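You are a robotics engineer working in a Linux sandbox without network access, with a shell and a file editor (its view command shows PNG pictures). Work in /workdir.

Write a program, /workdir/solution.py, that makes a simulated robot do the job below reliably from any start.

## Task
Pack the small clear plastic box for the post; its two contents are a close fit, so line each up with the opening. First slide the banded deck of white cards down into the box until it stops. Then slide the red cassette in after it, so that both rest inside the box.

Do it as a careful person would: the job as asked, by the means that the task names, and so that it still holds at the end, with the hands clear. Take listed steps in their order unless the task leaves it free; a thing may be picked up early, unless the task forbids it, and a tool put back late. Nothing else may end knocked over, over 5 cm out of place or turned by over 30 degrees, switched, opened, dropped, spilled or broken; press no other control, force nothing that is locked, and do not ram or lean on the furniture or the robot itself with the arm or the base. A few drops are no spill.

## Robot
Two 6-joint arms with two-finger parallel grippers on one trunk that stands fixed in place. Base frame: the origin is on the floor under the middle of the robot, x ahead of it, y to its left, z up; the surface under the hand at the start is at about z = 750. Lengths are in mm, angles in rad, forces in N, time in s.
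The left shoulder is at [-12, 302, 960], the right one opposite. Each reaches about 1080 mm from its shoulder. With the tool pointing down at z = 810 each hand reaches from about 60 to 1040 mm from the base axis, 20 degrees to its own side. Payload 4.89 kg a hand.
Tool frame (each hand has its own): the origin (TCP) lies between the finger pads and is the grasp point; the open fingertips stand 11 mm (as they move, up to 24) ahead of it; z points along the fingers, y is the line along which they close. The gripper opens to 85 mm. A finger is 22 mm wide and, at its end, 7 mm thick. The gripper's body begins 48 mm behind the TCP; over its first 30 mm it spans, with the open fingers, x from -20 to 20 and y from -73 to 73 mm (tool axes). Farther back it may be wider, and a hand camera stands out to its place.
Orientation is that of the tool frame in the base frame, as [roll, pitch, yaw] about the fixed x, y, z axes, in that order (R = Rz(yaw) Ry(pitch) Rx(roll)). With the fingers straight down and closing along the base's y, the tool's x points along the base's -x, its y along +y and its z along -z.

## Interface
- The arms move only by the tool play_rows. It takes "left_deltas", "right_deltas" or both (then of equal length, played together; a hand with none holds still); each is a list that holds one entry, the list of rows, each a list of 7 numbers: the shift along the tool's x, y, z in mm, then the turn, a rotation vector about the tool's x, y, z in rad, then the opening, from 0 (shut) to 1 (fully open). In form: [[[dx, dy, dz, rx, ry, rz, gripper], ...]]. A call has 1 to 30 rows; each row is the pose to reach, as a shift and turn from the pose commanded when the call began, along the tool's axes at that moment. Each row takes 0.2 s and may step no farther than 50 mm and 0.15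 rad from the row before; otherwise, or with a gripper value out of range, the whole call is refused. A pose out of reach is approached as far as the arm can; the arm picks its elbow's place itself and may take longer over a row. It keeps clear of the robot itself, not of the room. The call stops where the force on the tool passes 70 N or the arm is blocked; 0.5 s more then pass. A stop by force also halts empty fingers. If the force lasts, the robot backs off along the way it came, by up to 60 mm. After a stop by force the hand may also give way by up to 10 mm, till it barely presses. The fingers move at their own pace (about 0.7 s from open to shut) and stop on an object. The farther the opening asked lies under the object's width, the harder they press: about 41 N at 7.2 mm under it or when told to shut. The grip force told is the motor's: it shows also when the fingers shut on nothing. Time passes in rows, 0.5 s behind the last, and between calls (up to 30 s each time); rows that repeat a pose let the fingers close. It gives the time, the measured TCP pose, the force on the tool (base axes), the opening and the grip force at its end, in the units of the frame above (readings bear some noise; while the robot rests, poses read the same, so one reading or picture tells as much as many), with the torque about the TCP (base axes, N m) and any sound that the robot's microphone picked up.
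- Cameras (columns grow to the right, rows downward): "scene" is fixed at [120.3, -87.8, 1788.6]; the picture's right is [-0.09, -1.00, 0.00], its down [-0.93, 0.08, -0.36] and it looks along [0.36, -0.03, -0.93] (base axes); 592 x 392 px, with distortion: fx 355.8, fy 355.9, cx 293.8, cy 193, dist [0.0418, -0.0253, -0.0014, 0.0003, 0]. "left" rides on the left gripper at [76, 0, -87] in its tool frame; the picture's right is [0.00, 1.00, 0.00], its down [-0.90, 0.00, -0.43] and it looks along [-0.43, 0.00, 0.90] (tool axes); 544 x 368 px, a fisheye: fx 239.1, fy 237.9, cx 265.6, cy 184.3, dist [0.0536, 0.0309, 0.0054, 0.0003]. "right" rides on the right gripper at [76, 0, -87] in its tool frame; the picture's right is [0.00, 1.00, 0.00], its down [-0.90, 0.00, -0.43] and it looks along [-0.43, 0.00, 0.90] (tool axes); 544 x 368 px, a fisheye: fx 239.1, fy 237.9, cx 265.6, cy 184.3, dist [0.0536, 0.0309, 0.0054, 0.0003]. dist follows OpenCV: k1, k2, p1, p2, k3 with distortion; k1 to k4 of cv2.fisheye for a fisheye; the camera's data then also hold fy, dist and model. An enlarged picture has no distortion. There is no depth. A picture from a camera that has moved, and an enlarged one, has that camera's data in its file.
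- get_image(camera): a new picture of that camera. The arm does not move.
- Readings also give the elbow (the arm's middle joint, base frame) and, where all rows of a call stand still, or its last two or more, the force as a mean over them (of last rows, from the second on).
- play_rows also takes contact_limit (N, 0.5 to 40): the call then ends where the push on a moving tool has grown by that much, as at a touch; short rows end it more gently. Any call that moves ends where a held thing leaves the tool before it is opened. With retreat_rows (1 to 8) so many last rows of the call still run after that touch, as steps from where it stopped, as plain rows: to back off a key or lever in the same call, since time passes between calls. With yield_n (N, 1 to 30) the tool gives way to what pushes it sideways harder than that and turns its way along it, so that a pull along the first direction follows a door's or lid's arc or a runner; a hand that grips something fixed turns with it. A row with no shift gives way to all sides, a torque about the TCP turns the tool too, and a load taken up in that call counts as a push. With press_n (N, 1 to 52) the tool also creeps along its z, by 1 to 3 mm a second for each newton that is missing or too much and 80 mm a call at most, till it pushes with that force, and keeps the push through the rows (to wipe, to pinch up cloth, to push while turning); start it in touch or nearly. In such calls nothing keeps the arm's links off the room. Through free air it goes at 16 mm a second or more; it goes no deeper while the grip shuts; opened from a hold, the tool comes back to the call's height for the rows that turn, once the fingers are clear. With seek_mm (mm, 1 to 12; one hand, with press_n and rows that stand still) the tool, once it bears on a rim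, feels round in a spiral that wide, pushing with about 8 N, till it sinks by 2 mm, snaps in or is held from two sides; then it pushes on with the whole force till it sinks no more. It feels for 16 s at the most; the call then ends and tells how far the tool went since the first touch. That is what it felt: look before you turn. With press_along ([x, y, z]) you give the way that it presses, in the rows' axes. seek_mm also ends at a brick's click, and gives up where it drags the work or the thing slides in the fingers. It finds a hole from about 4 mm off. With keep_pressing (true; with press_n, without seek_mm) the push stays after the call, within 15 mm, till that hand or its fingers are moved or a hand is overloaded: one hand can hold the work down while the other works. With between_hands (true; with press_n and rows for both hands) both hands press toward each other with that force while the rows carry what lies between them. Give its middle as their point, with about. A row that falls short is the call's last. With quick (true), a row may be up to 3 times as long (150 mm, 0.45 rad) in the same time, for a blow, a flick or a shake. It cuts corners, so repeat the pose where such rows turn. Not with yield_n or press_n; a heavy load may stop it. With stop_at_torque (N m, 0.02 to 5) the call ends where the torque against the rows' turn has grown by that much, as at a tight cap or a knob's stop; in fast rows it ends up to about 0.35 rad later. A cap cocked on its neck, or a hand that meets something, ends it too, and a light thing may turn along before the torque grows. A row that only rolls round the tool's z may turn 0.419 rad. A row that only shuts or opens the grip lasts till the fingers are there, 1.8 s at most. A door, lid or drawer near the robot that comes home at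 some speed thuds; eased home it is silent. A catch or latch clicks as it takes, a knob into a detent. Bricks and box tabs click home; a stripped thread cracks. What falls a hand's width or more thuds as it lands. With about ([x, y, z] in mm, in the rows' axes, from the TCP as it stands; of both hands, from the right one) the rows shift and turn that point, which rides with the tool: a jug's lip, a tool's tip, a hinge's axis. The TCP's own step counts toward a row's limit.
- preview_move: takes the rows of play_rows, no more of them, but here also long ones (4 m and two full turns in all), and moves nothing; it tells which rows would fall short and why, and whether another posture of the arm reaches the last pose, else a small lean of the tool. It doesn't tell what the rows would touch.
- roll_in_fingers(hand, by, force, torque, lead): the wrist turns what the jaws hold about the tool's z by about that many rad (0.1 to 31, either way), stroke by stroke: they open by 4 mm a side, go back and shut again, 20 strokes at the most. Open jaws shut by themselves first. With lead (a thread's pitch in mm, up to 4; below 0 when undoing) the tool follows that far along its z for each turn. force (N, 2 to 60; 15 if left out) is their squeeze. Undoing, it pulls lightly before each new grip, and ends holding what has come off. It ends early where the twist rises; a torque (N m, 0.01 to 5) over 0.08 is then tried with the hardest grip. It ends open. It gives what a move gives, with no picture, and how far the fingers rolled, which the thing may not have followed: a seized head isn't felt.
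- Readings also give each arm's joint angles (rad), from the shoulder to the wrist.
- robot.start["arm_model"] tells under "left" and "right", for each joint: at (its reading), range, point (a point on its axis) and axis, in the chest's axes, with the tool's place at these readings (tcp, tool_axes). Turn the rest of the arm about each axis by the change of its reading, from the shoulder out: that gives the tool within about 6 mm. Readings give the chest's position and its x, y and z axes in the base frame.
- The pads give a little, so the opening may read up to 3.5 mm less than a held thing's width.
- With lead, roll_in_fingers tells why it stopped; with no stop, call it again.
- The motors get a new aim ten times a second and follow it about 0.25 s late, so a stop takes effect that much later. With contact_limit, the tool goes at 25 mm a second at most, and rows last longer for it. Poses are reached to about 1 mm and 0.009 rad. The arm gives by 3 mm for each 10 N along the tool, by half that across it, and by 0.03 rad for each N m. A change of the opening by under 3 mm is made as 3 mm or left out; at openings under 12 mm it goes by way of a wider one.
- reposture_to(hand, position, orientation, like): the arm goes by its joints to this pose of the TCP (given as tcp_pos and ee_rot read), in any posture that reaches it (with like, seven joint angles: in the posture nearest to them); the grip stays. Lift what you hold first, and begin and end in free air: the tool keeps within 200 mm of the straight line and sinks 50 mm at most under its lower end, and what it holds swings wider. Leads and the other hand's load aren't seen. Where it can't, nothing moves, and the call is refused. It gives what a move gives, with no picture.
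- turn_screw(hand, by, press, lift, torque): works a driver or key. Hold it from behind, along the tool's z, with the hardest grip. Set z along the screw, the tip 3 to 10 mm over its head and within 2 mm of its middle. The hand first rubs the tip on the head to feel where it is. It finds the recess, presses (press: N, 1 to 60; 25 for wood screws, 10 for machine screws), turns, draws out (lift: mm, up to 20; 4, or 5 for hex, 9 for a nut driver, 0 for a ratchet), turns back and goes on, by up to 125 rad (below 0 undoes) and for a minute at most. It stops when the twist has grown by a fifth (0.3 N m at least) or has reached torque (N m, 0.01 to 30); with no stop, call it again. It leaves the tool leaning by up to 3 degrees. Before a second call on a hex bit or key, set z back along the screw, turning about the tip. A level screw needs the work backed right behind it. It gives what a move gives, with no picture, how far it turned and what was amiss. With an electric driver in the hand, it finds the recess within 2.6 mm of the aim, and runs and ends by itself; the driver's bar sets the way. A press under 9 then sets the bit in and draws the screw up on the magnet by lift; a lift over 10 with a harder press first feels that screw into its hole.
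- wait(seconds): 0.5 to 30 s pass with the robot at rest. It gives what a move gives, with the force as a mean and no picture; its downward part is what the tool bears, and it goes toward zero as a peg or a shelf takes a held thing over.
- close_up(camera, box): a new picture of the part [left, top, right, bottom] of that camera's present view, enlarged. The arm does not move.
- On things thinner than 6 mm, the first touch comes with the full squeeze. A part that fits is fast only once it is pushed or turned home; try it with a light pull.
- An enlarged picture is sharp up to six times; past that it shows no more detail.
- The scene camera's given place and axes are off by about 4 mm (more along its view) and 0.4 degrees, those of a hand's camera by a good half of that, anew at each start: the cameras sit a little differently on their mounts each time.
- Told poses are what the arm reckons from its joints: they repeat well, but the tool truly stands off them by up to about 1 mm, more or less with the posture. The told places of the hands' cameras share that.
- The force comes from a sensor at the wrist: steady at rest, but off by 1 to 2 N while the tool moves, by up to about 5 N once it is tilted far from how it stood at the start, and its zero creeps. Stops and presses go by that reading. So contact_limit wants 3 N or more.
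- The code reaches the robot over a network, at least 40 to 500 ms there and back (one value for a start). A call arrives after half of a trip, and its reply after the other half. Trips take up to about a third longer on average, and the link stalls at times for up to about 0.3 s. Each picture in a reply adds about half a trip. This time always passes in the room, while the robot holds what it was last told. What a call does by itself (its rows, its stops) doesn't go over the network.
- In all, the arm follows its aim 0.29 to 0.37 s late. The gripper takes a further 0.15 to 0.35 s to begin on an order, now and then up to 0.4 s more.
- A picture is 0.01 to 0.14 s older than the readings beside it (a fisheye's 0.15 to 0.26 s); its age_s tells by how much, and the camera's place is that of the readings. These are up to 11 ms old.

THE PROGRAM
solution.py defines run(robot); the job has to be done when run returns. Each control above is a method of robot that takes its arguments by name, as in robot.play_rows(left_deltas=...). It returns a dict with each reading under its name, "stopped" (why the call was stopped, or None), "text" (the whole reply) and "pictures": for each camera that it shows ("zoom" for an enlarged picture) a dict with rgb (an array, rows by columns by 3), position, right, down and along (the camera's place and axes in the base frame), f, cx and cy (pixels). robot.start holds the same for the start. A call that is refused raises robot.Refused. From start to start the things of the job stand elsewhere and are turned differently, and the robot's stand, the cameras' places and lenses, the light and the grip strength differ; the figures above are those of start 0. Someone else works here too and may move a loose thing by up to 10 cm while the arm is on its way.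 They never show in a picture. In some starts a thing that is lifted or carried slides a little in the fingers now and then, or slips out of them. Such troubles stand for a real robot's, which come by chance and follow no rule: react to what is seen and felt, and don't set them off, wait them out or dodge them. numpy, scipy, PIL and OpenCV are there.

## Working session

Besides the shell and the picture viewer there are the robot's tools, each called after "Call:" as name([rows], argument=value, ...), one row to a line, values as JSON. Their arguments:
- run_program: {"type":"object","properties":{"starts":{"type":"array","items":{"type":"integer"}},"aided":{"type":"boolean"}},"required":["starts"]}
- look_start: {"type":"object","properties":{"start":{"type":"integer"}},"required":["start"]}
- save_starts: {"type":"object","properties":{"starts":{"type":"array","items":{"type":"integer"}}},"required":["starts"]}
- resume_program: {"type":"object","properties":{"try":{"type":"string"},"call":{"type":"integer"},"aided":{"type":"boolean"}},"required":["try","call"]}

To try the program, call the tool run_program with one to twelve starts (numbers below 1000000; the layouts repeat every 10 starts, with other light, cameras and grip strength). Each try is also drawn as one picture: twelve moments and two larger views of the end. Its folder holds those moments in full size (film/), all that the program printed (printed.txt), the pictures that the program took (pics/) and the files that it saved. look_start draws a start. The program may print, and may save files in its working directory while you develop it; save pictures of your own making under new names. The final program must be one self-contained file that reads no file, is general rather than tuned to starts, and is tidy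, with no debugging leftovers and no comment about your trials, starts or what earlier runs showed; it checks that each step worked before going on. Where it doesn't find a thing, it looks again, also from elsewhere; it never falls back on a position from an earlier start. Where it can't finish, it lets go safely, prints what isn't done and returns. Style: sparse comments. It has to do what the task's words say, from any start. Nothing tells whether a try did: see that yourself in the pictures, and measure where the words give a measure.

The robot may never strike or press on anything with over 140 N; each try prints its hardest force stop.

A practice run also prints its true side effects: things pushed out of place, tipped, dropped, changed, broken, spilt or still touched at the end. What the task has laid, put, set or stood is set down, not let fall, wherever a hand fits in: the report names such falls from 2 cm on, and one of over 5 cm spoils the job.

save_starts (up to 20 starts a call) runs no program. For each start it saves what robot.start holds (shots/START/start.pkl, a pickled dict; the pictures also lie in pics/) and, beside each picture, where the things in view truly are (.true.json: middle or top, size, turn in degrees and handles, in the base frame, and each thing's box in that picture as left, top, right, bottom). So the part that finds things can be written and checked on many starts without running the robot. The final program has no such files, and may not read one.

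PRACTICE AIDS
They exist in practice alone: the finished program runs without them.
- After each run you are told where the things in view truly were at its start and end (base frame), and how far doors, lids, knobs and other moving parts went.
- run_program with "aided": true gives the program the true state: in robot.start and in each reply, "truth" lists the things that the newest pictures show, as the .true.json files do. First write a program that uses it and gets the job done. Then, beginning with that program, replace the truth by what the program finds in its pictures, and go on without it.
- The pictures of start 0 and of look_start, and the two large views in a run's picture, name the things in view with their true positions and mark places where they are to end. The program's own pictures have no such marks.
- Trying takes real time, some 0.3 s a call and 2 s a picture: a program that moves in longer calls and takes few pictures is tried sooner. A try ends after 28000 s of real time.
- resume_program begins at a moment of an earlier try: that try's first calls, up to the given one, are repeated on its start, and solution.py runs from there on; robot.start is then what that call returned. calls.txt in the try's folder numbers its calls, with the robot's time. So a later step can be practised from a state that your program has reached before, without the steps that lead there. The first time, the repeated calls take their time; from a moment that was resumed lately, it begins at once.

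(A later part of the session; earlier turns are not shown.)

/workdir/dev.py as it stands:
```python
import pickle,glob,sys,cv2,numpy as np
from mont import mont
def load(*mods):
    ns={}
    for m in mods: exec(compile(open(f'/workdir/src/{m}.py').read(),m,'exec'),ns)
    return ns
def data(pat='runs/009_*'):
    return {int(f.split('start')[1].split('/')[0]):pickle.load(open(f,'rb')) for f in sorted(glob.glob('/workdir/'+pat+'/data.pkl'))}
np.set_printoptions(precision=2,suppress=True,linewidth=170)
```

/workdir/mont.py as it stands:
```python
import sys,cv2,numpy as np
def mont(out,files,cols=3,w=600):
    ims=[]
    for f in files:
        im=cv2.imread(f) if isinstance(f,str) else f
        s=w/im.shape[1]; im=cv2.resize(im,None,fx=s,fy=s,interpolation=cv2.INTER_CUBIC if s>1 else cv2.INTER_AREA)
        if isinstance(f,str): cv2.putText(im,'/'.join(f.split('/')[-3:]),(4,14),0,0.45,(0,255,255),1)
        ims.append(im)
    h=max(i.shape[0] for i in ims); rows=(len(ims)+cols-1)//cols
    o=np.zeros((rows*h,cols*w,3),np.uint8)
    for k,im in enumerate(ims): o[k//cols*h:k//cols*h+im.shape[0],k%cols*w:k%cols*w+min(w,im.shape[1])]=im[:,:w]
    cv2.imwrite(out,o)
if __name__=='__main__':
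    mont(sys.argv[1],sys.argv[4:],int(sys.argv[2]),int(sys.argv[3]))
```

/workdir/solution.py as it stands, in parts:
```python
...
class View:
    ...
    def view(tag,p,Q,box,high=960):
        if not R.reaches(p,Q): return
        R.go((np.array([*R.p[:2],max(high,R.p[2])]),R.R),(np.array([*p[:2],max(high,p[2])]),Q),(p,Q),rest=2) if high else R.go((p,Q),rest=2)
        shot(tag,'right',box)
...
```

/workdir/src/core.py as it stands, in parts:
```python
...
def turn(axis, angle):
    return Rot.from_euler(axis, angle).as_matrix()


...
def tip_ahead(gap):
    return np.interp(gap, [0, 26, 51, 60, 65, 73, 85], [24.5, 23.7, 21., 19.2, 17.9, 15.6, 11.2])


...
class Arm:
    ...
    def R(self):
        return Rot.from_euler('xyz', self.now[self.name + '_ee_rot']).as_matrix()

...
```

View /workdir/pics/m.png

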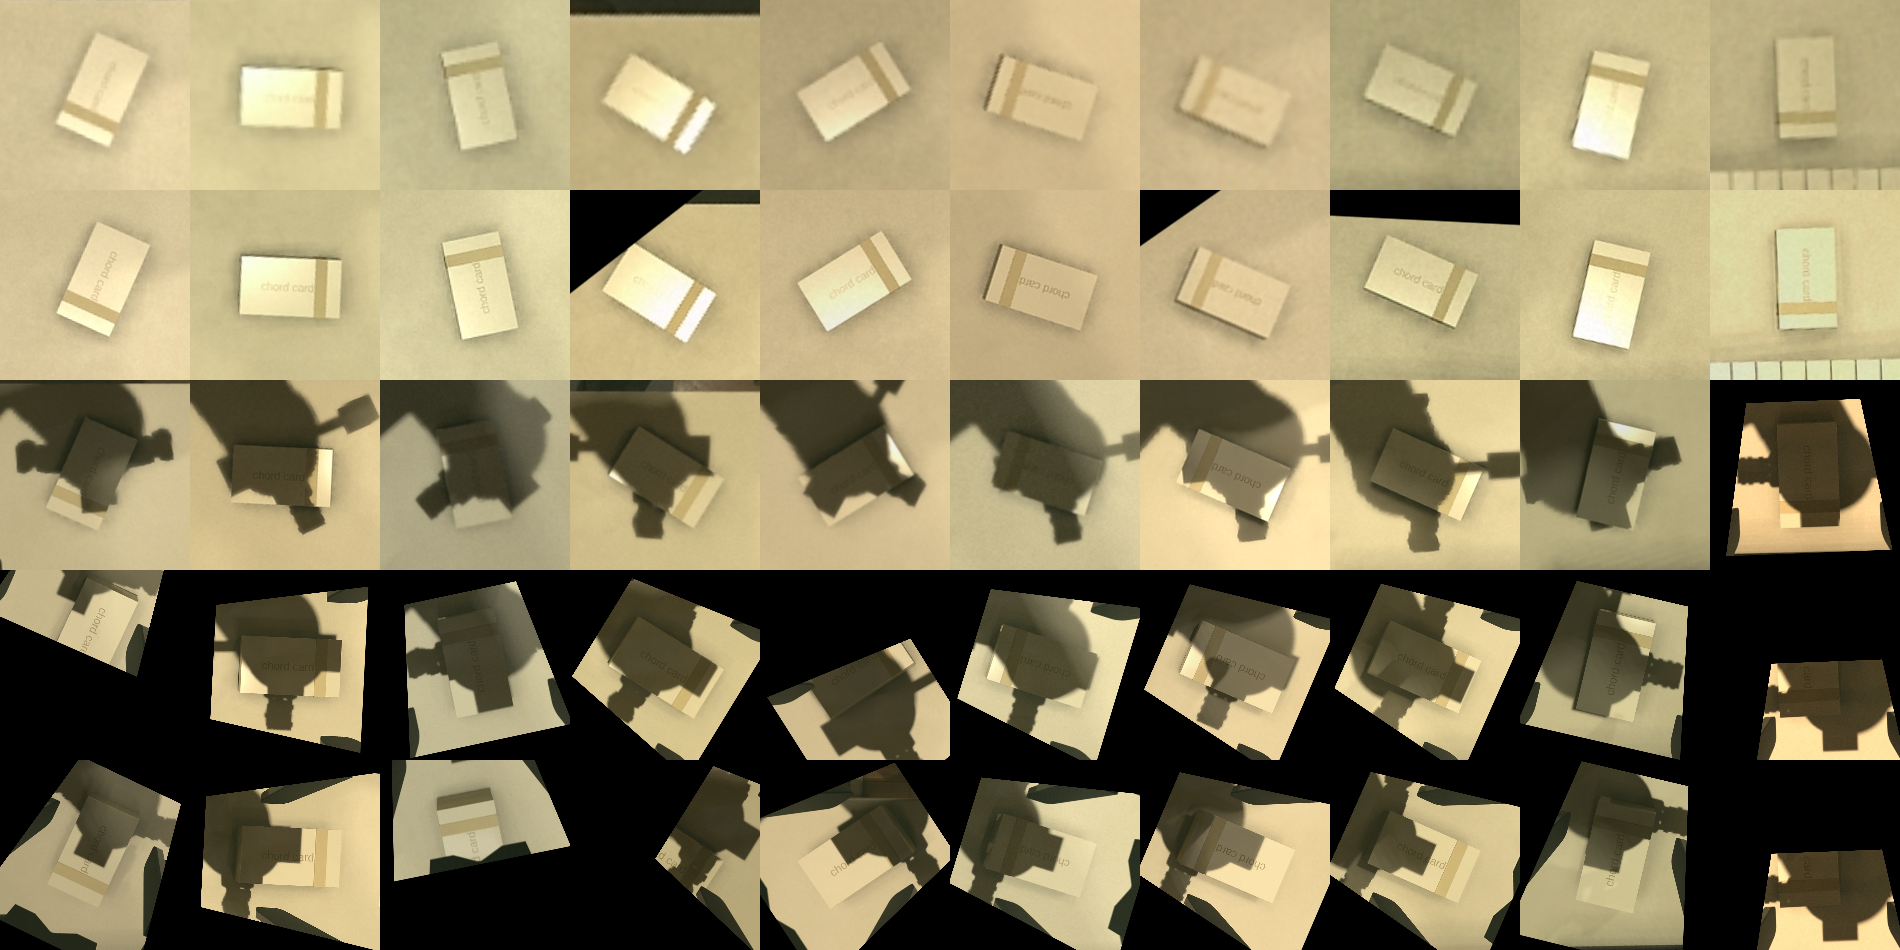

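```bash
cd /workdir; cat > src/view.py <<'E'


class Pose:
    def __init__(self, p, R):
        self.p, self.R = np.array(p, float), R

    def __call__(self, points):
        return self.p + points @ self.R.T

    def __mul__(self, other):
        return Pose(self(other.p), self.R @ other.R)

    def inv(self):
        return Pose(-self.R.T @ self.p, self.R.T)

    def moved(self, d):
        return self * Pose(d[:3], Rot.from_rotvec(d[3:]).as_matrix())

    def to(self, other):
        d = self.inv() * other
        return np.r_[d.p, Rot.from_matrix(d.R).as_rotvec()]

    @property
    def yaw(self):
        return np.arctan2(self.R[1, 0], self.R[0, 0])

    @property
    def tilt(self):
        return np.arccos(min(1., abs(self.R[2, 2])))


def flat(p, yaw):
    return Pose(p, turn('z', yaw))


def corners(size):
    return np.array([[x, y, z] for z in (1, -1) for x, y in ((1, 1), (-1, 1), (-1, -1), (1, -1))]) * np.divide(size, 2)


def crosses(eye, points, pose, size):
    """Which sight lines from eye to points pass through a block."""
    back = pose.inv()
    a, d = back(eye), back(points) - back(eye)
    d = np.where(np.abs(d) < 1e-9, 1e-9, d)
    t0, t1 = (-np.divide(size, 2) - a) / d, (np.divide(size, 2) - a) / d
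    near, far = np.minimum(t0, t1).max(-1), np.maximum(t0, t1).min(-1)
    return (near < far) & (near < 1) & (far > 0)


def gripper_blocks(tool, gap):
    tip, y = tip_ahead(gap), gap / 2
    parts = [([0, 0, -100], [44, 150, 108])]
    for s in (1, -1):
        parts += [([0, s * (y + 6), tip - 20], [24, 12, 41]), ([0, s * (y + 22), tip - 55], [40, 48, 56])]
    return [(tool * Pose(p, np.eye(3)), size) for p, size in parts]


class View:
    """A picture with its camera. mount corrects the camera's told place; blocks hide what is behind them."""

    def __init__(self, pic, mount=np.zeros(6), blocks=()):
        self.rgb = np.asarray(pic['rgb'])
        self.log = cv2.GaussianBlur(np.log(self.rgb.astype(np.float32) + 10), (0, 0), 0.7)
        self.told = Pose(pic['position'], Rot.from_matrix(np.array([pic['right'], pic['down'], pic['along']], float).T).as_matrix())
        self.cam = self.told.moved(mount)
        self.focal = np.array([pic['f'], pic.get('fy', pic['f'])])
        self.centre = np.array([pic['cx'], pic['cy']])
        self.model, self.dist = pic.get('model'), pic.get('dist')
        self.blocks = list(blocks)

    def project(self, points, cam=None):
        cam = cam or self.cam
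        q = (points - cam.p) @ cam.R
        if self.model == 'fisheye':
            r = np.maximum(np.hypot(q[..., 0], q[..., 1]), 1e-9)
            t = np.minimum(np.arctan2(r, q[..., 2]), 1.5)
            xy = q[..., :2] * (t * np.polyval([*self.dist[::-1], 1], t * t) / r)[..., None]
        else:
            xy = q[..., :2] / np.maximum(q[..., 2:], 1.)
            if self.model == 'radial':
                k1, k2, p1, p2, k3 = self.dist
                x, y = xy[..., 0], xy[..., 1]
                r2 = x * x + y * y
                k = np.polyval([k3, k2, k1, 1], np.minimum(r2, 1.3))
                xy = np.stack([x * k + 2 * p1 * x * y + p2 * (r2 + 2 * x * x), y * k + p1 * (r2 + 2 * y * y) + 2 * p2 * x * y], -1)
        return xy * self.focal + self.centre

    def sees(self, points, margin=3):
        uv = self.project(points)
        ok = ((uv > margin) & (uv < np.array(self.rgb.shape[1::-1]) - 1 - margin)).all(-1)
        if self.model == 'fisheye':
            ok &= np.linalg.norm(uv - self.centre, axis=-1) < 1.17 * self.focal[0]
        for pose, size in self.blocks:
            ok &= ~crosses(self.cam.p, points, pose, size)
        return ok

    def sample(self, uv):
        maps = uv.reshape(uv.shape[0], -1, 2).astype(np.float32)
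        return cv2.remap(self.log, maps, None, cv2.INTER_LINEAR, borderMode=cv2.BORDER_REPLICATE).reshape(*uv.shape[:-1], 3)

    def grain(self, point):
        return np.linalg.norm(point - self.cam.p) / self.focal[0]

    def frame(self, points, cam=None):
        uv = self.project(points, cam)
        h, w = self.rgb.shape[:2]
        lo = np.clip(np.floor(uv.min(0)), 0, [w - 24, h - 24])
        hi = np.clip(np.ceil(uv.max(0)), lo + 24, [w, h])
        return [int(v) for v in (*lo, *hi)]
E
cat > src/fit.py <<'E'


class Shape:
    """A block whose twelve edges are cut into short pieces; rod is their radius if it is see-through."""

    def __init__(self, name, size, rod=0., inset=(0., 0., 0.)):
        self.name, self.size, self.rod = name, np.array(size, float), rod
        half = self.size / 2 - inset
        rows = []
        for k in range(3):
            i, j = [a for a in range(3) if a != k]
            n = int((2 * half[k] - 4) / 8)
            for si in (1, -1):
                for sj in (1, -1):
                    edge = 4 * k + (si > 0) + 2 * (sj > 0)
                    for t in (np.arange(n) + 0.5) / max(n, 1) * 2 - 1:
                        p, a, b = np.zeros((3, 3))
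                        p[[k, i, j]] = t * (half[k] - 2), si * half[i], sj * half[j]
                        a[i], b[j] = si, sj
                        rows.append((p, np.eye(3)[k], a, b, np.full(3, edge)))
        self.points, self.along, self.face_a, self.face_b, edge = np.array(rows).transpose(1, 0, 2)
        self.edge = edge[:, 0].astype(int)

    def shown(self, view, pose):
        world = pose(self.points)
        ok = view.sees(world - 4 * self.along @ pose.R.T) & view.sees(world + 4 * self.along @ pose.R.T)
        sight = pose.inv()(view.cam.p) - self.points
        sight /= np.linalg.norm(sight, axis=1, keepdims=True)
        ok &= np.abs((sight * self.along).sum(1)) < 0.93
        if not self.rod:
            ok &= np.maximum((sight * self.face_a).sum(1), (sight * self.face_b).sum(1)) > 0.12
        return np.flatnonzero(ok)


def contrast(a, b=None):
    if b is None:
        return np.sqrt((a * a).mean(-1))
    return np.sqrt(np.maximum((a * b).mean(-1), 0)) + 0.3 * np.minimum(contrast(a), contrast(b))


class Trace:
    """Looks across each shown piece of a shape for the line that it makes in a view."""

    def __init__(self, view, shape, pose, reach):
        self.view, self.index = view, shape.shown(view, pose)
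        self.points = shape.points[self.index]
        if not len(self.index):
            return
        world, along = pose(self.points), shape.along[self.index] @ pose.R.T
        run = view.project(world[:, None] + along[:, None] * np.linspace(-3.5, 3.5, 9)[:, None])
        self.uv = run[:, 4]
        d = run[:, -1] - run[:, 0]
        self.normal = np.stack([-d[:, 1], d[:, 0]], 1) / np.linalg.norm(d, axis=1, keepdims=True)
        across = np.cross(along, world - view.cam.p)
        across /= np.linalg.norm(across, axis=1, keepdims=True)
        self.scale = np.abs(((view.project(world + across) - self.uv) * self.normal).sum(1))
        grain = view.grain(pose.p)
        step = max(0.2, grain / 2, reach / 30)
        soft = max(2, int(round(1.2 * grain / step)))
        rod = max(int(round(shape.rod / step)), soft) if shape.rod else 0
        n = int(reach / step) + 1
        s = np.arange(-n - soft - rod, n + soft + rod + 1) * step
        profile = view.sample(run[:, None] + (s[None, :, None] * (self.normal * self.scale[:, None])[:, None])[:, :, None]).mean(2)
        rise = profile[:, 2 * soft:] - profile[:, :-2 * soft]
        answer = contrast(rise[:, :-2 * rod], -rise[:, 2 * rod:]) if rod else contrast(rise)
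        left, mid, right = answer[:, :-2], answer[:, 1:-1], answer[:, 2:]
        peak = (mid > left) & (mid >= right)
        self.offset = (np.arange(1 - n, n) + np.where(peak, (right - left) / np.maximum(4 * mid - 2 * left - 2 * right, 1e-9), 0)) * step
        floor = np.quantile(answer, 0.3, axis=1, keepdims=True)
        self.strength = np.where(peak, np.tanh(np.maximum(mid - 1.5 * floor - 0.008, 0) / 0.07), 0)
        self.raw = np.where(peak, mid, 0)

    def shift(self, pose, cam=None):
        return ((self.view.project(pose(self.points), cam) - self.uv) * self.normal).sum(1) / self.scale

    def match(self, shift, width):
        gap = self.offset - shift[:, None]
        weight = self.strength * np.exp(-0.5 * (gap / width) ** 2)
        best = (weight * self.raw ** 0.3).argmax(1)[:, None]
        return np.take_along_axis(gap, best, 1)[:, 0], np.take_along_axis(weight, best, 1)[:, 0]
E
cat > t_box.py <<'E'
from dev import *
globals().update(load('core','view','fit'))
from scipy.optimize import least_squares
D=data()
for s in D:
    ds=[d for d in D[s] if d['tag']=='box']
    if len(ds)<6: continue
    t=ds[0]['truth']['clear card box']; P0=flat([*t['top'][:2],801],np.radians(t['yaw']))
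    V=[View(d['pic'],blocks=gripper_blocks(Pose(d['p'],d['R']),d['gap'])) for d in ds]
    x=np.zeros(13); dims0=np.array([116,68,38.])
    sig=np.r_[2.5,2.5,4,[0.005]*3,20,20,20,0.2,3,3,3]
    for reach,width in((7,3),(5,2),(3,1),(2.5,0.5),(2.5,0.4)):
        sh=Shape('box',dims0+x[10:],1.4); dims=dims0+x[10:]
        pose=lambda x:P0.moved(np.r_[x[6:9],0,0,x[9]])
        for v in V: v.cam=v.told.moved(x[:6])
        T=[Trace(v,sh,pose(x),reach) for v in V]
        def shifts(x):
            k=(dims0+x[10:])/dims; P=pose(x); P=Pose(P.p,P.R*k)
            return [tr.shift(P,tr.view.told.moved(x[:6])) for tr in T]
        for it in range(4):
            s0=shifts(x); M=[tr.match(a,width) for tr,a in zip(T,s0)]
            gap=np.concatenate([m[0] for m in M]); w=np.concatenate([m[1] for m in M]); s0=np.concatenate(s0)
            J=np.stack([(np.concatenate(shifts(x+np.eye(13)[i]*sig[i]*0.01))-s0)/0.01 for i in range(13)],1)
            W=w/0.3**2
            dx=np.linalg.solve(J.T@(J*W[:,None])+np.eye(13),J.T@(W*gap)-x/sig); x=x+dx*sig
    print(s,'mount',x[:3],np.degrees(x[3:6]),'box',x[6:9],np.degrees(x[9]).round(2),'dims',dims0+x[10:],'w',w.mean().round(2),'rms',np.sqrt((w*gap**2).sum()/w.sum()).round(3))
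E
python3 t_box.py
```

```text
20 mount [ 2.19  1.32 -2.33] [-0.1  -0.08 -0.11] box [ 1.15 -0.11  0.57] 0.07 dims [114.64  66.9   36.98] w 0.84 rms 0.154
21 mount [ 0.7  -3.44 -4.35] [0.12 0.05 0.05] box [-0.34 -0.55  1.45] 0.04 dims [115.21  67.21  37.17] w 0.86 rms 0.138
22 mount [ 0.99  1.91 -0.52] [ 0.14 -0.22 -0.08] box [-0.26 -0.96  1.15] -0.12 dims [115.37  67.25  37.23] w 0.82 rms 0.154
23 mount [ 0.34 -1.31  0.25] [-0.1   0.18  0.09] box [-0.15  0.31  1.11] -0.1 dims [114.42  66.74  36.82] w 0.83 rms 0.156
26 mount [-0.92 -0.35 -0.55] [-0.06 -0.02 -0.28] box [ 0.12 -0.13  1.63] 0.1 dims [114.79  66.92  36.94] w 0.82 rms 0.165
27 mount [ 1.06  0.84 -0.98] [-0.29  0.06  0.04] box [1.3  0.33 1.01] -0.08 dims [114.8   66.98  37.  ] w 0.82 rms 0.158
28 mount [-0.13 -1.72 -0.02] [ 0.03  0.11 -0.  ] box [0.05 0.32 0.99] -0.01 dims [114.59  66.85  37.06] w 0.86 rms 0.134
29 mount [ 0.63  1.02 -0.19] [ 0.02  0.17 -0.09] box [-0.39  0.73  0.96] -0.14 dims [114.32  66.7   36.97] w 0.85 rms 0.15
34 mount [-1.16 -0.56  1.68] [ 0.02 -0.06 -0.08] box [ 0.64 -0.33  0.84] -0.06 dims [114.94  67.03  37.07] w 0.84 rms 0.158
```

```bash
cd /workdir && ls -la . src runs && cat src/core.py
```

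```text
.:
total 64
drwxr-xr-x  7 agent agent 4096 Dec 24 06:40 .
drwxr-xr-x 22 root  root  4096 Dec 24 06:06 ..
-rw-r--r--  1 agent agent  407 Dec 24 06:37 dev.py
-rw-r--r--  1 agent agent 1886 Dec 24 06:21 lib.py
-rw-r--r--  1 agent agent  723 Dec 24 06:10 mont.py
drwxr-xr-x  2 agent agent 4096 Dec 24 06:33 pics
drwxr-xr-x 23 agent agent 4096 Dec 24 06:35 runs
drwxr-xr-x 12 agent agent 4096 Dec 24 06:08 shots
-rw-r--r--  1 agent agent 8583 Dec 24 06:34 solution.py
drwxr-xr-x  2 agent agent 4096 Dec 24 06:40 src
drwxr-xr-x  3 agent agent 4096 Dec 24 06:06 start0
-rw-r--r--  1 agent agent 1513 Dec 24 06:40 t_box.py
-rw-r--r--  1 agent agent  862 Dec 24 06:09 tools_a.py
-rw-r--r--  1 agent agent 1292 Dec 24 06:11 tri.py

runs:
total 92
drwxr-xr-x 23 agent agent 4096 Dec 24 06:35 .
drwxr-xr-x  7 agent agent 4096 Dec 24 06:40 ..
drwxr-xr-x  4 agent agent 4096 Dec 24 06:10 002_start0
drwxr-xr-x  4 agent agent 4096 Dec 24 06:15 003_start0
drwxr-xr-x  4 agent agent 4096 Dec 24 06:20 004_start0
drwxr-xr-x  4 agent agent 4096 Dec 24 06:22 005_start0
drwxr-xr-x  4 agent agent 4096 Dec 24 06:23 006_start10
drwxr-xr-x  4 agent agent 4096 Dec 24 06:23 006_start3
drwxr-xr-x  4 agent agent 4096 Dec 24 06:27 007_start0
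drwxr-xr-x  4 agent agent 4096 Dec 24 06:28 007_start13
drwxr-xr-x  4 agent agent 4096 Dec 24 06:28 007_start3
drwxr-xr-x  4 agent agent 4096 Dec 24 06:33 008_start24
drwxr-xr-x  4 agent agent 4096 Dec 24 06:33 008_start25
drwxr-xr-x  4 agent agent 4096 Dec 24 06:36 009_start20
drwxr-xr-x  4 agent agent 4096 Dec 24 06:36 009_start21
drwxr-xr-x  4 agent agent 4096 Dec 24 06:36 009_start22
drwxr-xr-x  4 agent agent 4096 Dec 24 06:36 009_start23
drwxr-xr-x  4 agent agent 4096 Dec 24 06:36 009_start26
drwxr-xr-x  4 agent agent 4096 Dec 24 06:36 009_start27
drwxr-xr-x  4 agent agent 4096 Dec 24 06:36 009_start28
drwxr-xr-x  4 agent agent 4096 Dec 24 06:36 009_start29
drwxr-xr-x  4 agent agent 4096 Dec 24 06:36 009_start34
drwxr-xr-x  4 agent agent 4096 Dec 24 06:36 009_start35

src:
total 24
drwxr-xr-x 2 agent agent 4096 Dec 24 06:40 .
drwxr-xr-x 7 agent agent 4096 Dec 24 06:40 ..
-rw-r--r-- 1 agent agent 3622 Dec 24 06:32 core.py
-rw-r--r-- 1 agent agent 4084 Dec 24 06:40 fit.py
-rw-r--r-- 1 agent agent 4179 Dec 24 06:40 view.py
import numpy as np
import cv2
from scipy.spatial.transform import Rotation as Rot

UP = np.array([0., 0., 1.])
FLIP = np.diag([-1., 1., -1.])
UPPER_ARM, FOREARM, WRIST_SIDE, WRIST_LINK, TOOL = 425., 392., 134., 100., 242.


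def unit(v):
    return v / np.linalg.norm(v)


def turn(axis, angle):
    return Rot.from_euler(axis, angle).as_matrix()


def wrap(a):
    return (a + np.pi) % (2 * np.pi) - np.pi


def tool_rot(yaw, pitch=0., roll=0.):
    """Fingers down; tool -x heads along yaw and dips by pitch."""
    return Rot.from_euler('ZYX', [yaw, pitch, roll]).as_matrix() @ FLIP


def tool_angles(R):
    return Rot.from_matrix(R @ FLIP).as_euler('ZYX')


def tip_ahead(gap):
    return np.interp(gap, [0, 26, 51, 60, 65, 73, 85], [24.5, 23.7, 21., 19.2, 17.9, 15.6, 11.2])


class Stopped(Exception):
    pass


class Arm:
    def __init__(self, robot, name):
        self.robot, self.name = robot, name
        self.side = 1. if name == 'right' else -1.
        self.base = np.add(robot.start['chest position'], robot.start['arm_model'][name]['point'][0])
        self.now = robot.start
        self.opening = min(1., self.gap / 85.)

    @property
    def p(self):
        return np.array(self.now[self.name + '_tcp_pos'], float)

    @property
    def R(self):
        return Rot.from_euler('xyz', self.now[self.name + '_ee_rot']).as_matrix()

    @property
    def gap(self):
        return self.now[self.name + '_finger_gap']

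    def posture(self, p, R):
        w = p - TOOL * R[:, 2] - self.base
        r = max(np.hypot(*w[:2]), WRIST_SIDE + 1)
        heading = np.arctan2(w[1], w[0]) - self.side * np.arcsin(WRIST_SIDE / r)
        ahead = np.array([np.cos(heading), np.sin(heading), 0.])
        left = np.cross(UP, ahead)
        link = unit(np.cross(R[:, 2], left))
        wrist = w - WRIST_LINK * link - self.side * WRIST_SIDE * left
        roll = np.arctan2(link @ R[:, 1], -link @ R[:, 0])
        return dict(heading=heading, span=np.linalg.norm(wrist), out=wrist @ ahead, roll=roll, wrist=wrist + self.base)

    def reaches(self, p, R, spare=0.):
        s = self.posture(p, R)
        return s['span'] < UPPER_ARM + FOREARM - 5 - spare and s['out'] > 60 and s['span'] > 135 and abs(s['roll']) < 2.98

    def angles(self, p, R):
        a, s = tool_angles(R), self.posture(p, R)
        a[0] += 2 * np.pi * np.round((s['heading'] - s['roll'] - a[0]) / (2 * np.pi))
        return a

    def play(self, poses, **options):
        while poses:
            p0, R0 = self.p, self.R
            rows = []
            for p, R in poses[:30]:
                spin = Rot.from_matrix(R0.T @ R).as_rotvec()
                if np.linalg.norm(spin) > 2.9:
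                    break
                rows.append([*map(float, R0.T @ (p - p0)), *map(float, spin), float(self.opening)])
            poses = poses[len(rows):]
            self.now = self.robot.play_rows(**{self.name + '_deltas': [rows]}, **options)
            if self.now['stopped']:
                return self.now['stopped']

    def line(self, start, end, step, spin=0.13):
        a0, a1 = self.angles(*start), self.angles(*end)
        n = int(np.ceil(max(np.linalg.norm(end[0] - start[0]) / step, np.linalg.norm(a1 - a0) / spin, 1)))
        return [(start[0] + (end[0] - start[0]) * t, tool_rot(*(a0 + (a1 - a0) * t))) for t in np.arange(1, n + 1) / n]

    def go(self, *stops, step=40., rest=1):
        poses, last = [], (self.p, self.R)
        for stop in stops:
            poses += self.line(last, stop, step)
            last = stop
        why = self.play(poses + [last] * rest)
        if why:
            raise Stopped(why)
```

```bash
cd /workdir && cat src/view.py src/fit.py dev.py mont.py t_box.py
```

```text
class Pose:
    def __init__(self, p, R):
        self.p, self.R = np.array(p, float), R

    def __call__(self, points):
        return self.p + points @ self.R.T

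    def __mul__(self, other):
        return Pose(self(other.p), self.R @ other.R)

    def inv(self):
        return Pose(-self.R.T @ self.p, self.R.T)

    def moved(self, d):
        return self * Pose(d[:3], Rot.from_rotvec(d[3:]).as_matrix())

    def to(self, other):
        d = self.inv() * other
        return np.r_[d.p, Rot.from_matrix(d.R).as_rotvec()]

    @property
    def yaw(self):
        return np.arctan2(self.R[1, 0], self.R[0, 0])

    @property
    def tilt(self):
        return np.arccos(min(1., abs(self.R[2, 2])))


def flat(p, yaw):
    return Pose(p, turn('z', yaw))


def corners(size):
    return np.array([[x, y, z] for z in (1, -1) for x, y in ((1, 1), (-1, 1), (-1, -1), (1, -1))]) * np.divide(size, 2)


def crosses(eye, points, pose, size):
    """Which sight lines from eye to points pass through a block."""
    back = pose.inv()
    a, d = back(eye), back(points) - back(eye)
    d = np.where(np.abs(d) < 1e-9, 1e-9, d)
    t0, t1 = (-np.divide(size, 2) - a) / d, (np.divide(size, 2) - a) / d
    near, far = np.minimum(t0, t1).max(-1), np.maximum(t0, t1).min(-1)
    return (near < far) & (near < 1) & (far > 0)


def gripper_blocks(tool, gap):
    tip, y = tip_ahead(gap), gap / 2
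    parts = [([0, 0, -100], [44, 150, 108])]
    for s in (1, -1):
        parts += [([0, s * (y + 6), tip - 20], [24, 12, 41]), ([0, s * (y + 22), tip - 55], [40, 48, 56])]
    return [(tool * Pose(p, np.eye(3)), size) for p, size in parts]


class View:
    """A picture with its camera. mount corrects the camera's told place; blocks hide what is behind them."""

    def __init__(self, pic, mount=np.zeros(6), blocks=()):
        self.rgb = np.asarray(pic['rgb'])
        self.log = cv2.GaussianBlur(np.log(self.rgb.astype(np.float32) + 10), (0, 0), 0.7)
        self.told = Pose(pic['position'], Rot.from_matrix(np.array([pic['right'], pic['down'], pic['along']], float).T).as_matrix())
        self.cam = self.told.moved(mount)
        self.focal = np.array([pic['f'], pic.get('fy', pic['f'])])
        self.centre = np.array([pic['cx'], pic['cy']])
        self.model, self.dist = pic.get('model'), pic.get('dist')
        self.blocks = list(blocks)

    def project(self, points, cam=None):
        cam = cam or self.cam
        q = (points - cam.p) @ cam.R
        if self.model == 'fisheye':
            r = np.maximum(np.hypot(q[..., 0], q[..., 1]), 1e-9)
            t = np.minimum(np.arctan2(r, q[..., 2]), 1.5)
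            xy = q[..., :2] * (t * np.polyval([*self.dist[::-1], 1], t * t) / r)[..., None]
        else:
            xy = q[..., :2] / np.maximum(q[..., 2:], 1.)
            if self.model == 'radial':
                k1, k2, p1, p2, k3 = self.dist
                x, y = xy[..., 0], xy[..., 1]
                r2 = x * x + y * y
                k = np.polyval([k3, k2, k1, 1], np.minimum(r2, 1.3))
                xy = np.stack([x * k + 2 * p1 * x * y + p2 * (r2 + 2 * x * x), y * k + p1 * (r2 + 2 * y * y) + 2 * p2 * x * y], -1)
        return xy * self.focal + self.centre

    def sees(self, points, margin=3):
        uv = self.project(points)
        ok = ((uv > margin) & (uv < np.array(self.rgb.shape[1::-1]) - 1 - margin)).all(-1)
        if self.model == 'fisheye':
            ok &= np.linalg.norm(uv - self.centre, axis=-1) < 1.17 * self.focal[0]
        for pose, size in self.blocks:
            ok &= ~crosses(self.cam.p, points, pose, size)
        return ok

    def sample(self, uv):
        maps = uv.reshape(uv.shape[0], -1, 2).astype(np.float32)
        return cv2.remap(self.log, maps, None, cv2.INTER_LINEAR, borderMode=cv2.BORDER_REPLICATE).reshape(*uv.shape[:-1], 3)

    def grain(self, point):
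        return np.linalg.norm(point - self.cam.p) / self.focal[0]

    def frame(self, points, cam=None):
        uv = self.project(points, cam)
        h, w = self.rgb.shape[:2]
        lo = np.clip(np.floor(uv.min(0)), 0, [w - 24, h - 24])
        hi = np.clip(np.ceil(uv.max(0)), lo + 24, [w, h])
        return [int(v) for v in (*lo, *hi)]


class Shape:
    """A block whose twelve edges are cut into short pieces; rod is their radius if it is see-through."""

    def __init__(self, name, size, rod=0., inset=(0., 0., 0.)):
        self.name, self.size, self.rod = name, np.array(size, float), rod
        half = self.size / 2 - inset
        rows = []
        for k in range(3):
            i, j = [a for a in range(3) if a != k]
            n = int((2 * half[k] - 4) / 8)
            for si in (1, -1):
                for sj in (1, -1):
                    edge = 4 * k + (si > 0) + 2 * (sj > 0)
                    for t in (np.arange(n) + 0.5) / max(n, 1) * 2 - 1:
                        p, a, b = np.zeros((3, 3))
                        p[[k, i, j]] = t * (half[k] - 2), si * half[i], sj * half[j]
                        a[i], b[j] = si, sj
                        rows.append((p, np.eye(3)[k], a, b, np.full(3, edge)))
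        self.points, self.along, self.face_a, self.face_b, edge = np.array(rows).transpose(1, 0, 2)
        self.edge = edge[:, 0].astype(int)

    def shown(self, view, pose):
        world = pose(self.points)
        ok = view.sees(world - 4 * self.along @ pose.R.T) & view.sees(world + 4 * self.along @ pose.R.T)
        sight = pose.inv()(view.cam.p) - self.points
        sight /= np.linalg.norm(sight, axis=1, keepdims=True)
        ok &= np.abs((sight * self.along).sum(1)) < 0.93
        if not self.rod:
            ok &= np.maximum((sight * self.face_a).sum(1), (sight * self.face_b).sum(1)) > 0.12
        return np.flatnonzero(ok)


def contrast(a, b=None):
    if b is None:
        return np.sqrt((a * a).mean(-1))
    return np.sqrt(np.maximum((a * b).mean(-1), 0)) + 0.3 * np.minimum(contrast(a), contrast(b))


class Trace:
    """Looks across each shown piece of a shape for the line that it makes in a view."""

    def __init__(self, view, shape, pose, reach):
        self.view, self.index = view, shape.shown(view, pose)
        self.points = shape.points[self.index]
        if not len(self.index):
            return
        world, along = pose(self.points), shape.along[self.index] @ pose.R.T
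        run = view.project(world[:, None] + along[:, None] * np.linspace(-3.5, 3.5, 9)[:, None])
        self.uv = run[:, 4]
        d = run[:, -1] - run[:, 0]
        self.normal = np.stack([-d[:, 1], d[:, 0]], 1) / np.linalg.norm(d, axis=1, keepdims=True)
        across = np.cross(along, world - view.cam.p)
        across /= np.linalg.norm(across, axis=1, keepdims=True)
        self.scale = np.abs(((view.project(world + across) - self.uv) * self.normal).sum(1))
        grain = view.grain(pose.p)
        step = max(0.2, grain / 2, reach / 30)
        soft = max(2, int(round(1.2 * grain / step)))
        rod = max(int(round(shape.rod / step)), soft) if shape.rod else 0
        n = int(reach / step) + 1
        s = np.arange(-n - soft - rod, n + soft + rod + 1) * step
        profile = view.sample(run[:, None] + (s[None, :, None] * (self.normal * self.scale[:, None])[:, None])[:, :, None]).mean(2)
        rise = profile[:, 2 * soft:] - profile[:, :-2 * soft]
        answer = contrast(rise[:, :-2 * rod], -rise[:, 2 * rod:]) if rod else contrast(rise)
        left, mid, right = answer[:, :-2], answer[:, 1:-1], answer[:, 2:]
        peak = (mid > left) & (mid >= right)
        self.offset = (np.arange(1 - n, n) + np.where(peak, (right - left) / np.maximum(4 * mid - 2 * left - 2 * right, 1e-9), 0)) * step
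        floor = np.quantile(answer, 0.3, axis=1, keepdims=True)
        self.strength = np.where(peak, np.tanh(np.maximum(mid - 1.5 * floor - 0.008, 0) / 0.07), 0)
        self.raw = np.where(peak, mid, 0)

    def shift(self, pose, cam=None):
        return ((self.view.project(pose(self.points), cam) - self.uv) * self.normal).sum(1) / self.scale

    def match(self, shift, width):
        gap = self.offset - shift[:, None]
        weight = self.strength * np.exp(-0.5 * (gap / width) ** 2)
        best = (weight * self.raw ** 0.3).argmax(1)[:, None]
        return np.take_along_axis(gap, best, 1)[:, 0], np.take_along_axis(weight, best, 1)[:, 0]
import pickle,glob,sys,cv2,numpy as np
from mont import mont
def load(*mods):
    ns={}
    for m in mods: exec(compile(open(f'/workdir/src/{m}.py').read(),m,'exec'),ns)
    return ns
def data(pat='runs/009_*'):
    return {int(f.split('start')[1].split('/')[0]):pickle.load(open(f,'rb')) for f in sorted(glob.glob('/workdir/'+pat+'/data.pkl'))}
np.set_printoptions(precision=2,suppress=True,linewidth=170)
import sys,cv2,numpy as np
def mont(out,files,cols=3,w=600):
    ims=[]
    for f in files:
        im=cv2.imread(f) if isinstance(f,str) else f
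        s=w/im.shape[1]; im=cv2.resize(im,None,fx=s,fy=s,interpolation=cv2.INTER_CUBIC if s>1 else cv2.INTER_AREA)
        if isinstance(f,str): cv2.putText(im,'/'.join(f.split('/')[-3:]),(4,14),0,0.45,(0,255,255),1)
        ims.append(im)
    h=max(i.shape[0] for i in ims); rows=(len(ims)+cols-1)//cols
    o=np.zeros((rows*h,cols*w,3),np.uint8)
    for k,im in enumerate(ims): o[k//cols*h:k//cols*h+im.shape[0],k%cols*w:k%cols*w+min(w,im.shape[1])]=im[:,:w]
    cv2.imwrite(out,o)
if __name__=='__main__':
    mont(sys.argv[1],sys.argv[4:],int(sys.argv[2]),int(sys.argv[3]))
from dev import *
globals().update(load('core','view','fit'))
from scipy.optimize import least_squares
D=data()
for s in D:
    ds=[d for d in D[s] if d['tag']=='box']
    if len(ds)<6: continue
    t=ds[0]['truth']['clear card box']; P0=flat([*t['top'][:2],801],np.radians(t['yaw']))
    V=[View(d['pic'],blocks=gripper_blocks(Pose(d['p'],d['R']),d['gap'])) for d in ds]
    x=np.zeros(13); dims0=np.array([116,68,38.])
    sig=np.r_[2.5,2.5,4,[0.005]*3,20,20,20,0.2,3,3,3]
    for reach,width in((7,3),(5,2),(3,1),(2.5,0.5),(2.5,0.4)):
        sh=Shape('box',dims0+x[10:],1.4); dims=dims0+x[10:]
        pose=lambda x:P0.moved(np.r_[x[6:9],0,0,x[9]])
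        for v in V: v.cam=v.told.moved(x[:6])
        T=[Trace(v,sh,pose(x),reach) for v in V]
        def shifts(x):
            k=(dims0+x[10:])/dims; P=pose(x); P=Pose(P.p,P.R*k)
            return [tr.shift(P,tr.view.told.moved(x[:6])) for tr in T]
        for it in range(4):
            s0=shifts(x); M=[tr.match(a,width) for tr,a in zip(T,s0)]
            gap=np.concatenate([m[0] for m in M]); w=np.concatenate([m[1] for m in M]); s0=np.concatenate(s0)
            J=np.stack([(np.concatenate(shifts(x+np.eye(13)[i]*sig[i]*0.01))-s0)/0.01 for i in range(13)],1)
            W=w/0.3**2
            dx=np.linalg.solve(J.T@(J*W[:,None])+np.eye(13),J.T@(W*gap)-x/sig); x=x+dx*sig
    print(s,'mount',x[:3],np.degrees(x[3:6]),'box',x[6:9],np.degrees(x[9]).round(2),'dims',dims0+x[10:],'w',w.mean().round(2),'rms',np.sqrt((w*gap**2).sum()/w.sum()).round(3))
```

```bash
cd /workdir && cat solution.py | tail -n 150
```

```text
    def p(self):
        return np.array(self.now[self.name + '_tcp_pos'], float)

    @property
    def R(self):
        return Rot.from_euler('xyz', self.now[self.name + '_ee_rot']).as_matrix()

    @property
    def gap(self):
        return self.now[self.name + '_finger_gap']

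    def posture(self, p, R):
        w = p - TOOL * R[:, 2] - self.base
        r = max(np.hypot(*w[:2]), WRIST_SIDE + 1)
        heading = np.arctan2(w[1], w[0]) - self.side * np.arcsin(WRIST_SIDE / r)
        ahead = np.array([np.cos(heading), np.sin(heading), 0.])
        left = np.cross(UP, ahead)
        link = unit(np.cross(R[:, 2], left))
        wrist = w - WRIST_LINK * link - self.side * WRIST_SIDE * left
        roll = np.arctan2(link @ R[:, 1], -link @ R[:, 0])
        return dict(heading=heading, span=np.linalg.norm(wrist), out=wrist @ ahead, roll=roll, wrist=wrist + self.base)

    def reaches(self, p, R, spare=0.):
        s = self.posture(p, R)
        return s['span'] < UPPER_ARM + FOREARM - 5 - spare and s['out'] > 60 and s['span'] > 135 and abs(s['roll']) < 2.98

    def angles(self, p, R):
        a, s = tool_angles(R), self.posture(p, R)
        a[0] += 2 * np.pi * np.round((s['heading'] - s['roll'] - a[0]) / (2 * np.pi))
        return a

    def play(self, poses, **options):
        while poses:
            p0, R0 = self.p, self.R
            rows = []
            for p, R in poses[:30]:
                spin = Rot.from_matrix(R0.T @ R).as_rotvec()
                if np.linalg.norm(spin) > 2.9:
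                    break
                rows.append([*map(float, R0.T @ (p - p0)), *map(float, spin), float(self.opening)])
            poses = poses[len(rows):]
            self.now = self.robot.play_rows(**{self.name + '_deltas': [rows]}, **options)
            if self.now['stopped']:
                return self.now['stopped']

    def line(self, start, end, step, spin=0.13):
        a0, a1 = self.angles(*start), self.angles(*end)
        n = int(np.ceil(max(np.linalg.norm(end[0] - start[0]) / step, np.linalg.norm(a1 - a0) / spin, 1)))
        return [(start[0] + (end[0] - start[0]) * t, tool_rot(*(a0 + (a1 - a0) * t))) for t in np.arange(1, n + 1) / n]

    def go(self, *stops, step=40., rest=1):
        poses, last = [], (self.p, self.R)
        for stop in stops:
            poses += self.line(last, stop, step)
            last = stop
        why = self.play(poses + [last] * rest)
        if why:
            raise Stopped(why)


class View:
    """A picture with its camera; mount = (shift, spin) corrects the camera's told place."""

    def __init__(self, pic, mount=None):
        self.rgb = np.asarray(pic['rgb'])
        self.told = np.array(pic['position'], float), Rot.from_matrix(np.array([pic['right'], pic['down'], pic['along']], float).T).as_matrix()
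        self.focal = np.array([pic['f'], pic.get('fy', pic['f'])])
        self.centre = np.array([pic['cx'], pic['cy']])
        self.model, self.dist = pic.get('model'), pic.get('dist')
        self.remount(np.zeros(6) if mount is None else mount)

    def remount(self, mount):
        self.p = self.told[0] + self.told[1] @ mount[:3]
        self.R = self.told[1] @ Rot.from_rotvec(mount[3:]).as_matrix()

    def project(self, points):
        q = (points - self.p) @ self.R
        if self.model == 'fisheye':
            r = np.maximum(np.hypot(q[..., 0], q[..., 1]), 1e-9)
            t = np.minimum(np.arctan2(r, q[..., 2]), 1.5)
            xy = q[..., :2] * (t * np.polyval([*self.dist[::-1], 1], t * t) / r)[..., None]
        else:
            xy = q[..., :2] / np.maximum(q[..., 2:], 1.)
            if self.model == 'radial':
                k1, k2, p1, p2, k3 = self.dist
                x, y = xy[..., 0], xy[..., 1]
                r2 = x * x + y * y
                k = np.polyval([k3, k2, k1, 1], np.minimum(r2, 1.3))
                xy = np.stack([x * k + 2 * p1 * x * y + p2 * (r2 + 2 * x * x), y * k + p1 * (r2 + 2 * y * y) + 2 * p2 * x * y], -1)
        return xy * self.focal + self.centre

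    def frame(self, points, margin=4):
        uv = self.project(points)
        h, w = self.rgb.shape[:2]
        lo = np.clip(np.floor(uv.min(0)) - margin, 0, [w - 24, h - 24])
        hi = np.clip(np.ceil(uv.max(0)) + margin, lo + 24, [w, h])
        return [int(v) for v in (*lo, *hi)]


def corners(size):
    return np.array([[x, y, z] for z in (1, -1) for x, y in ((1, 1), (-1, 1), (-1, -1), (1, -1))]) * np.divide(size, 2)
import pickle
def run(robot):
    R,L=Arm(robot,'right'),Arm(robot,'left')
    T={}; data=[]
    V0=View(robot.start['pictures']['right']); cp,cR=R.R.T@(V0.p-R.p),R.R.T@V0.R
    def note(r):
        for t in r['truth']:
            if t['name'] in('cassette','banded card deck') or (t['name']=='clear card box' and 'top' in t): T[t['name']]=t
    def shot(tag,cam,box=None):
        if isinstance(box,np.ndarray):
            if cam=='right': V0.p,V0.R=R.p+R.R@cp,R.R@cR; box=V0.frame(box)
            else: box=View(robot.start['pictures']['scene']).frame(box)
        r=robot.get_image(camera=cam) if box is None else robot.close_up(camera=cam,box=box)
        note(r); pic=list(r['pictures'].values())[0]
        data.append(dict(tag=tag,cam=cam,box=box,pic=pic,truth=dict(T),p=R.p,R=R.R,gap=R.gap))
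    note(robot.start)
    L.go((np.array([430,430,1080.]),tool_rot(0)))
    R.go((np.array([430,-330,1080.]),tool_rot(0)))
    shot('scene','scene'); shot('survey','left'); shot('survey','right')
    for b in ([0,0,310,205],[282,0,592,205],[0,187,310,392],[282,187,592,392]): shot('tile','scene',b)
    for b in ([60,0,290,230],[250,0,480,230]): shot('htile','right',b)
    bx=T['clear card box']; C=np.array([*bx['top'][:2],821.]); yaw=np.radians(bx['yaw'])
    cb=C-[0,0,20]+corners([135,90,45])@turn('z',yaw).T
    shot('scenebox','scene',C+corners([200,200,40]))
    def view(tag,p,Q,box,high=960):
        if not R.reaches(p,Q): return
        R.go((np.array([*R.p[:2],max(high,R.p[2])]),R.R),(np.array([*p[:2],max(high,p[2])]),Q),(p,Q),rest=2) if high else R.go((p,Q),rest=2)
        shot(tag,'right',box)
    if C[0]<900:
        for k,a in enumerate((yaw,yaw+np.pi/2,yaw+np.pi)): view('box',C+[0,0,55],tool_rot(a),cb,960 if k==0 else 0)
        Q=tool_rot(yaw+np.pi,0.42); u=np.array([np.cos(yaw),np.sin(yaw),0])
        view('box',C-u*40+[0,0,50],Q,cb,0)
        view('box',C+u*25+[0,0,60],Q,cb,0)
        view('box',C+[0,0,130],tool_rot(yaw+np.pi),cb,0)
    else:
        for k,a in enumerate((-0.3,0.05,0.3)): view('box',C+[-60,-60*a,75],tool_rot(a,-0.6),cb,960 if k==0 else 0)
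    for name in('banded card deck','cassette'):
        for k,z in enumerate((900,830,795)):
            t=T[name]; c=np.array([*t['centre'][:2],z]); a=np.radians(t['yaw'])
            opts=[(c-np.array([np.cos(b),np.sin(b),0])*(40 if k==2 else 0),tool_rot(b+(0.5 if k==0 else 0))) for b in(a,a+np.pi)]
            opts=[o for o in opts if R.reaches(*o)]
            if not opts: continue
            o=max(opts,key=lambda o:(o[0]+o[1][:,0]*100)[1] if c[1]<-300 else -(o[0]+o[1][:,0]*100)[0])
            view(name,*o,np.array(t['centre'])+corners([140,100,12] if k else [300,300,10])@turn('z',a).T,960 if k==0 else 0)
    R.go((R.p+[0,0,100],R.R))
    for g in(0.7,0):
        R.opening=g; R.go((R.p,R.R),rest=5); shot('fingers','right',[150,160,380,368])
    for d in data: d['pic']=dict(d['pic']); d['pic']['rgb']=np.array(d['pic']['rgb'])
    pickle.dump(data,open('data.pkl','wb'))
```

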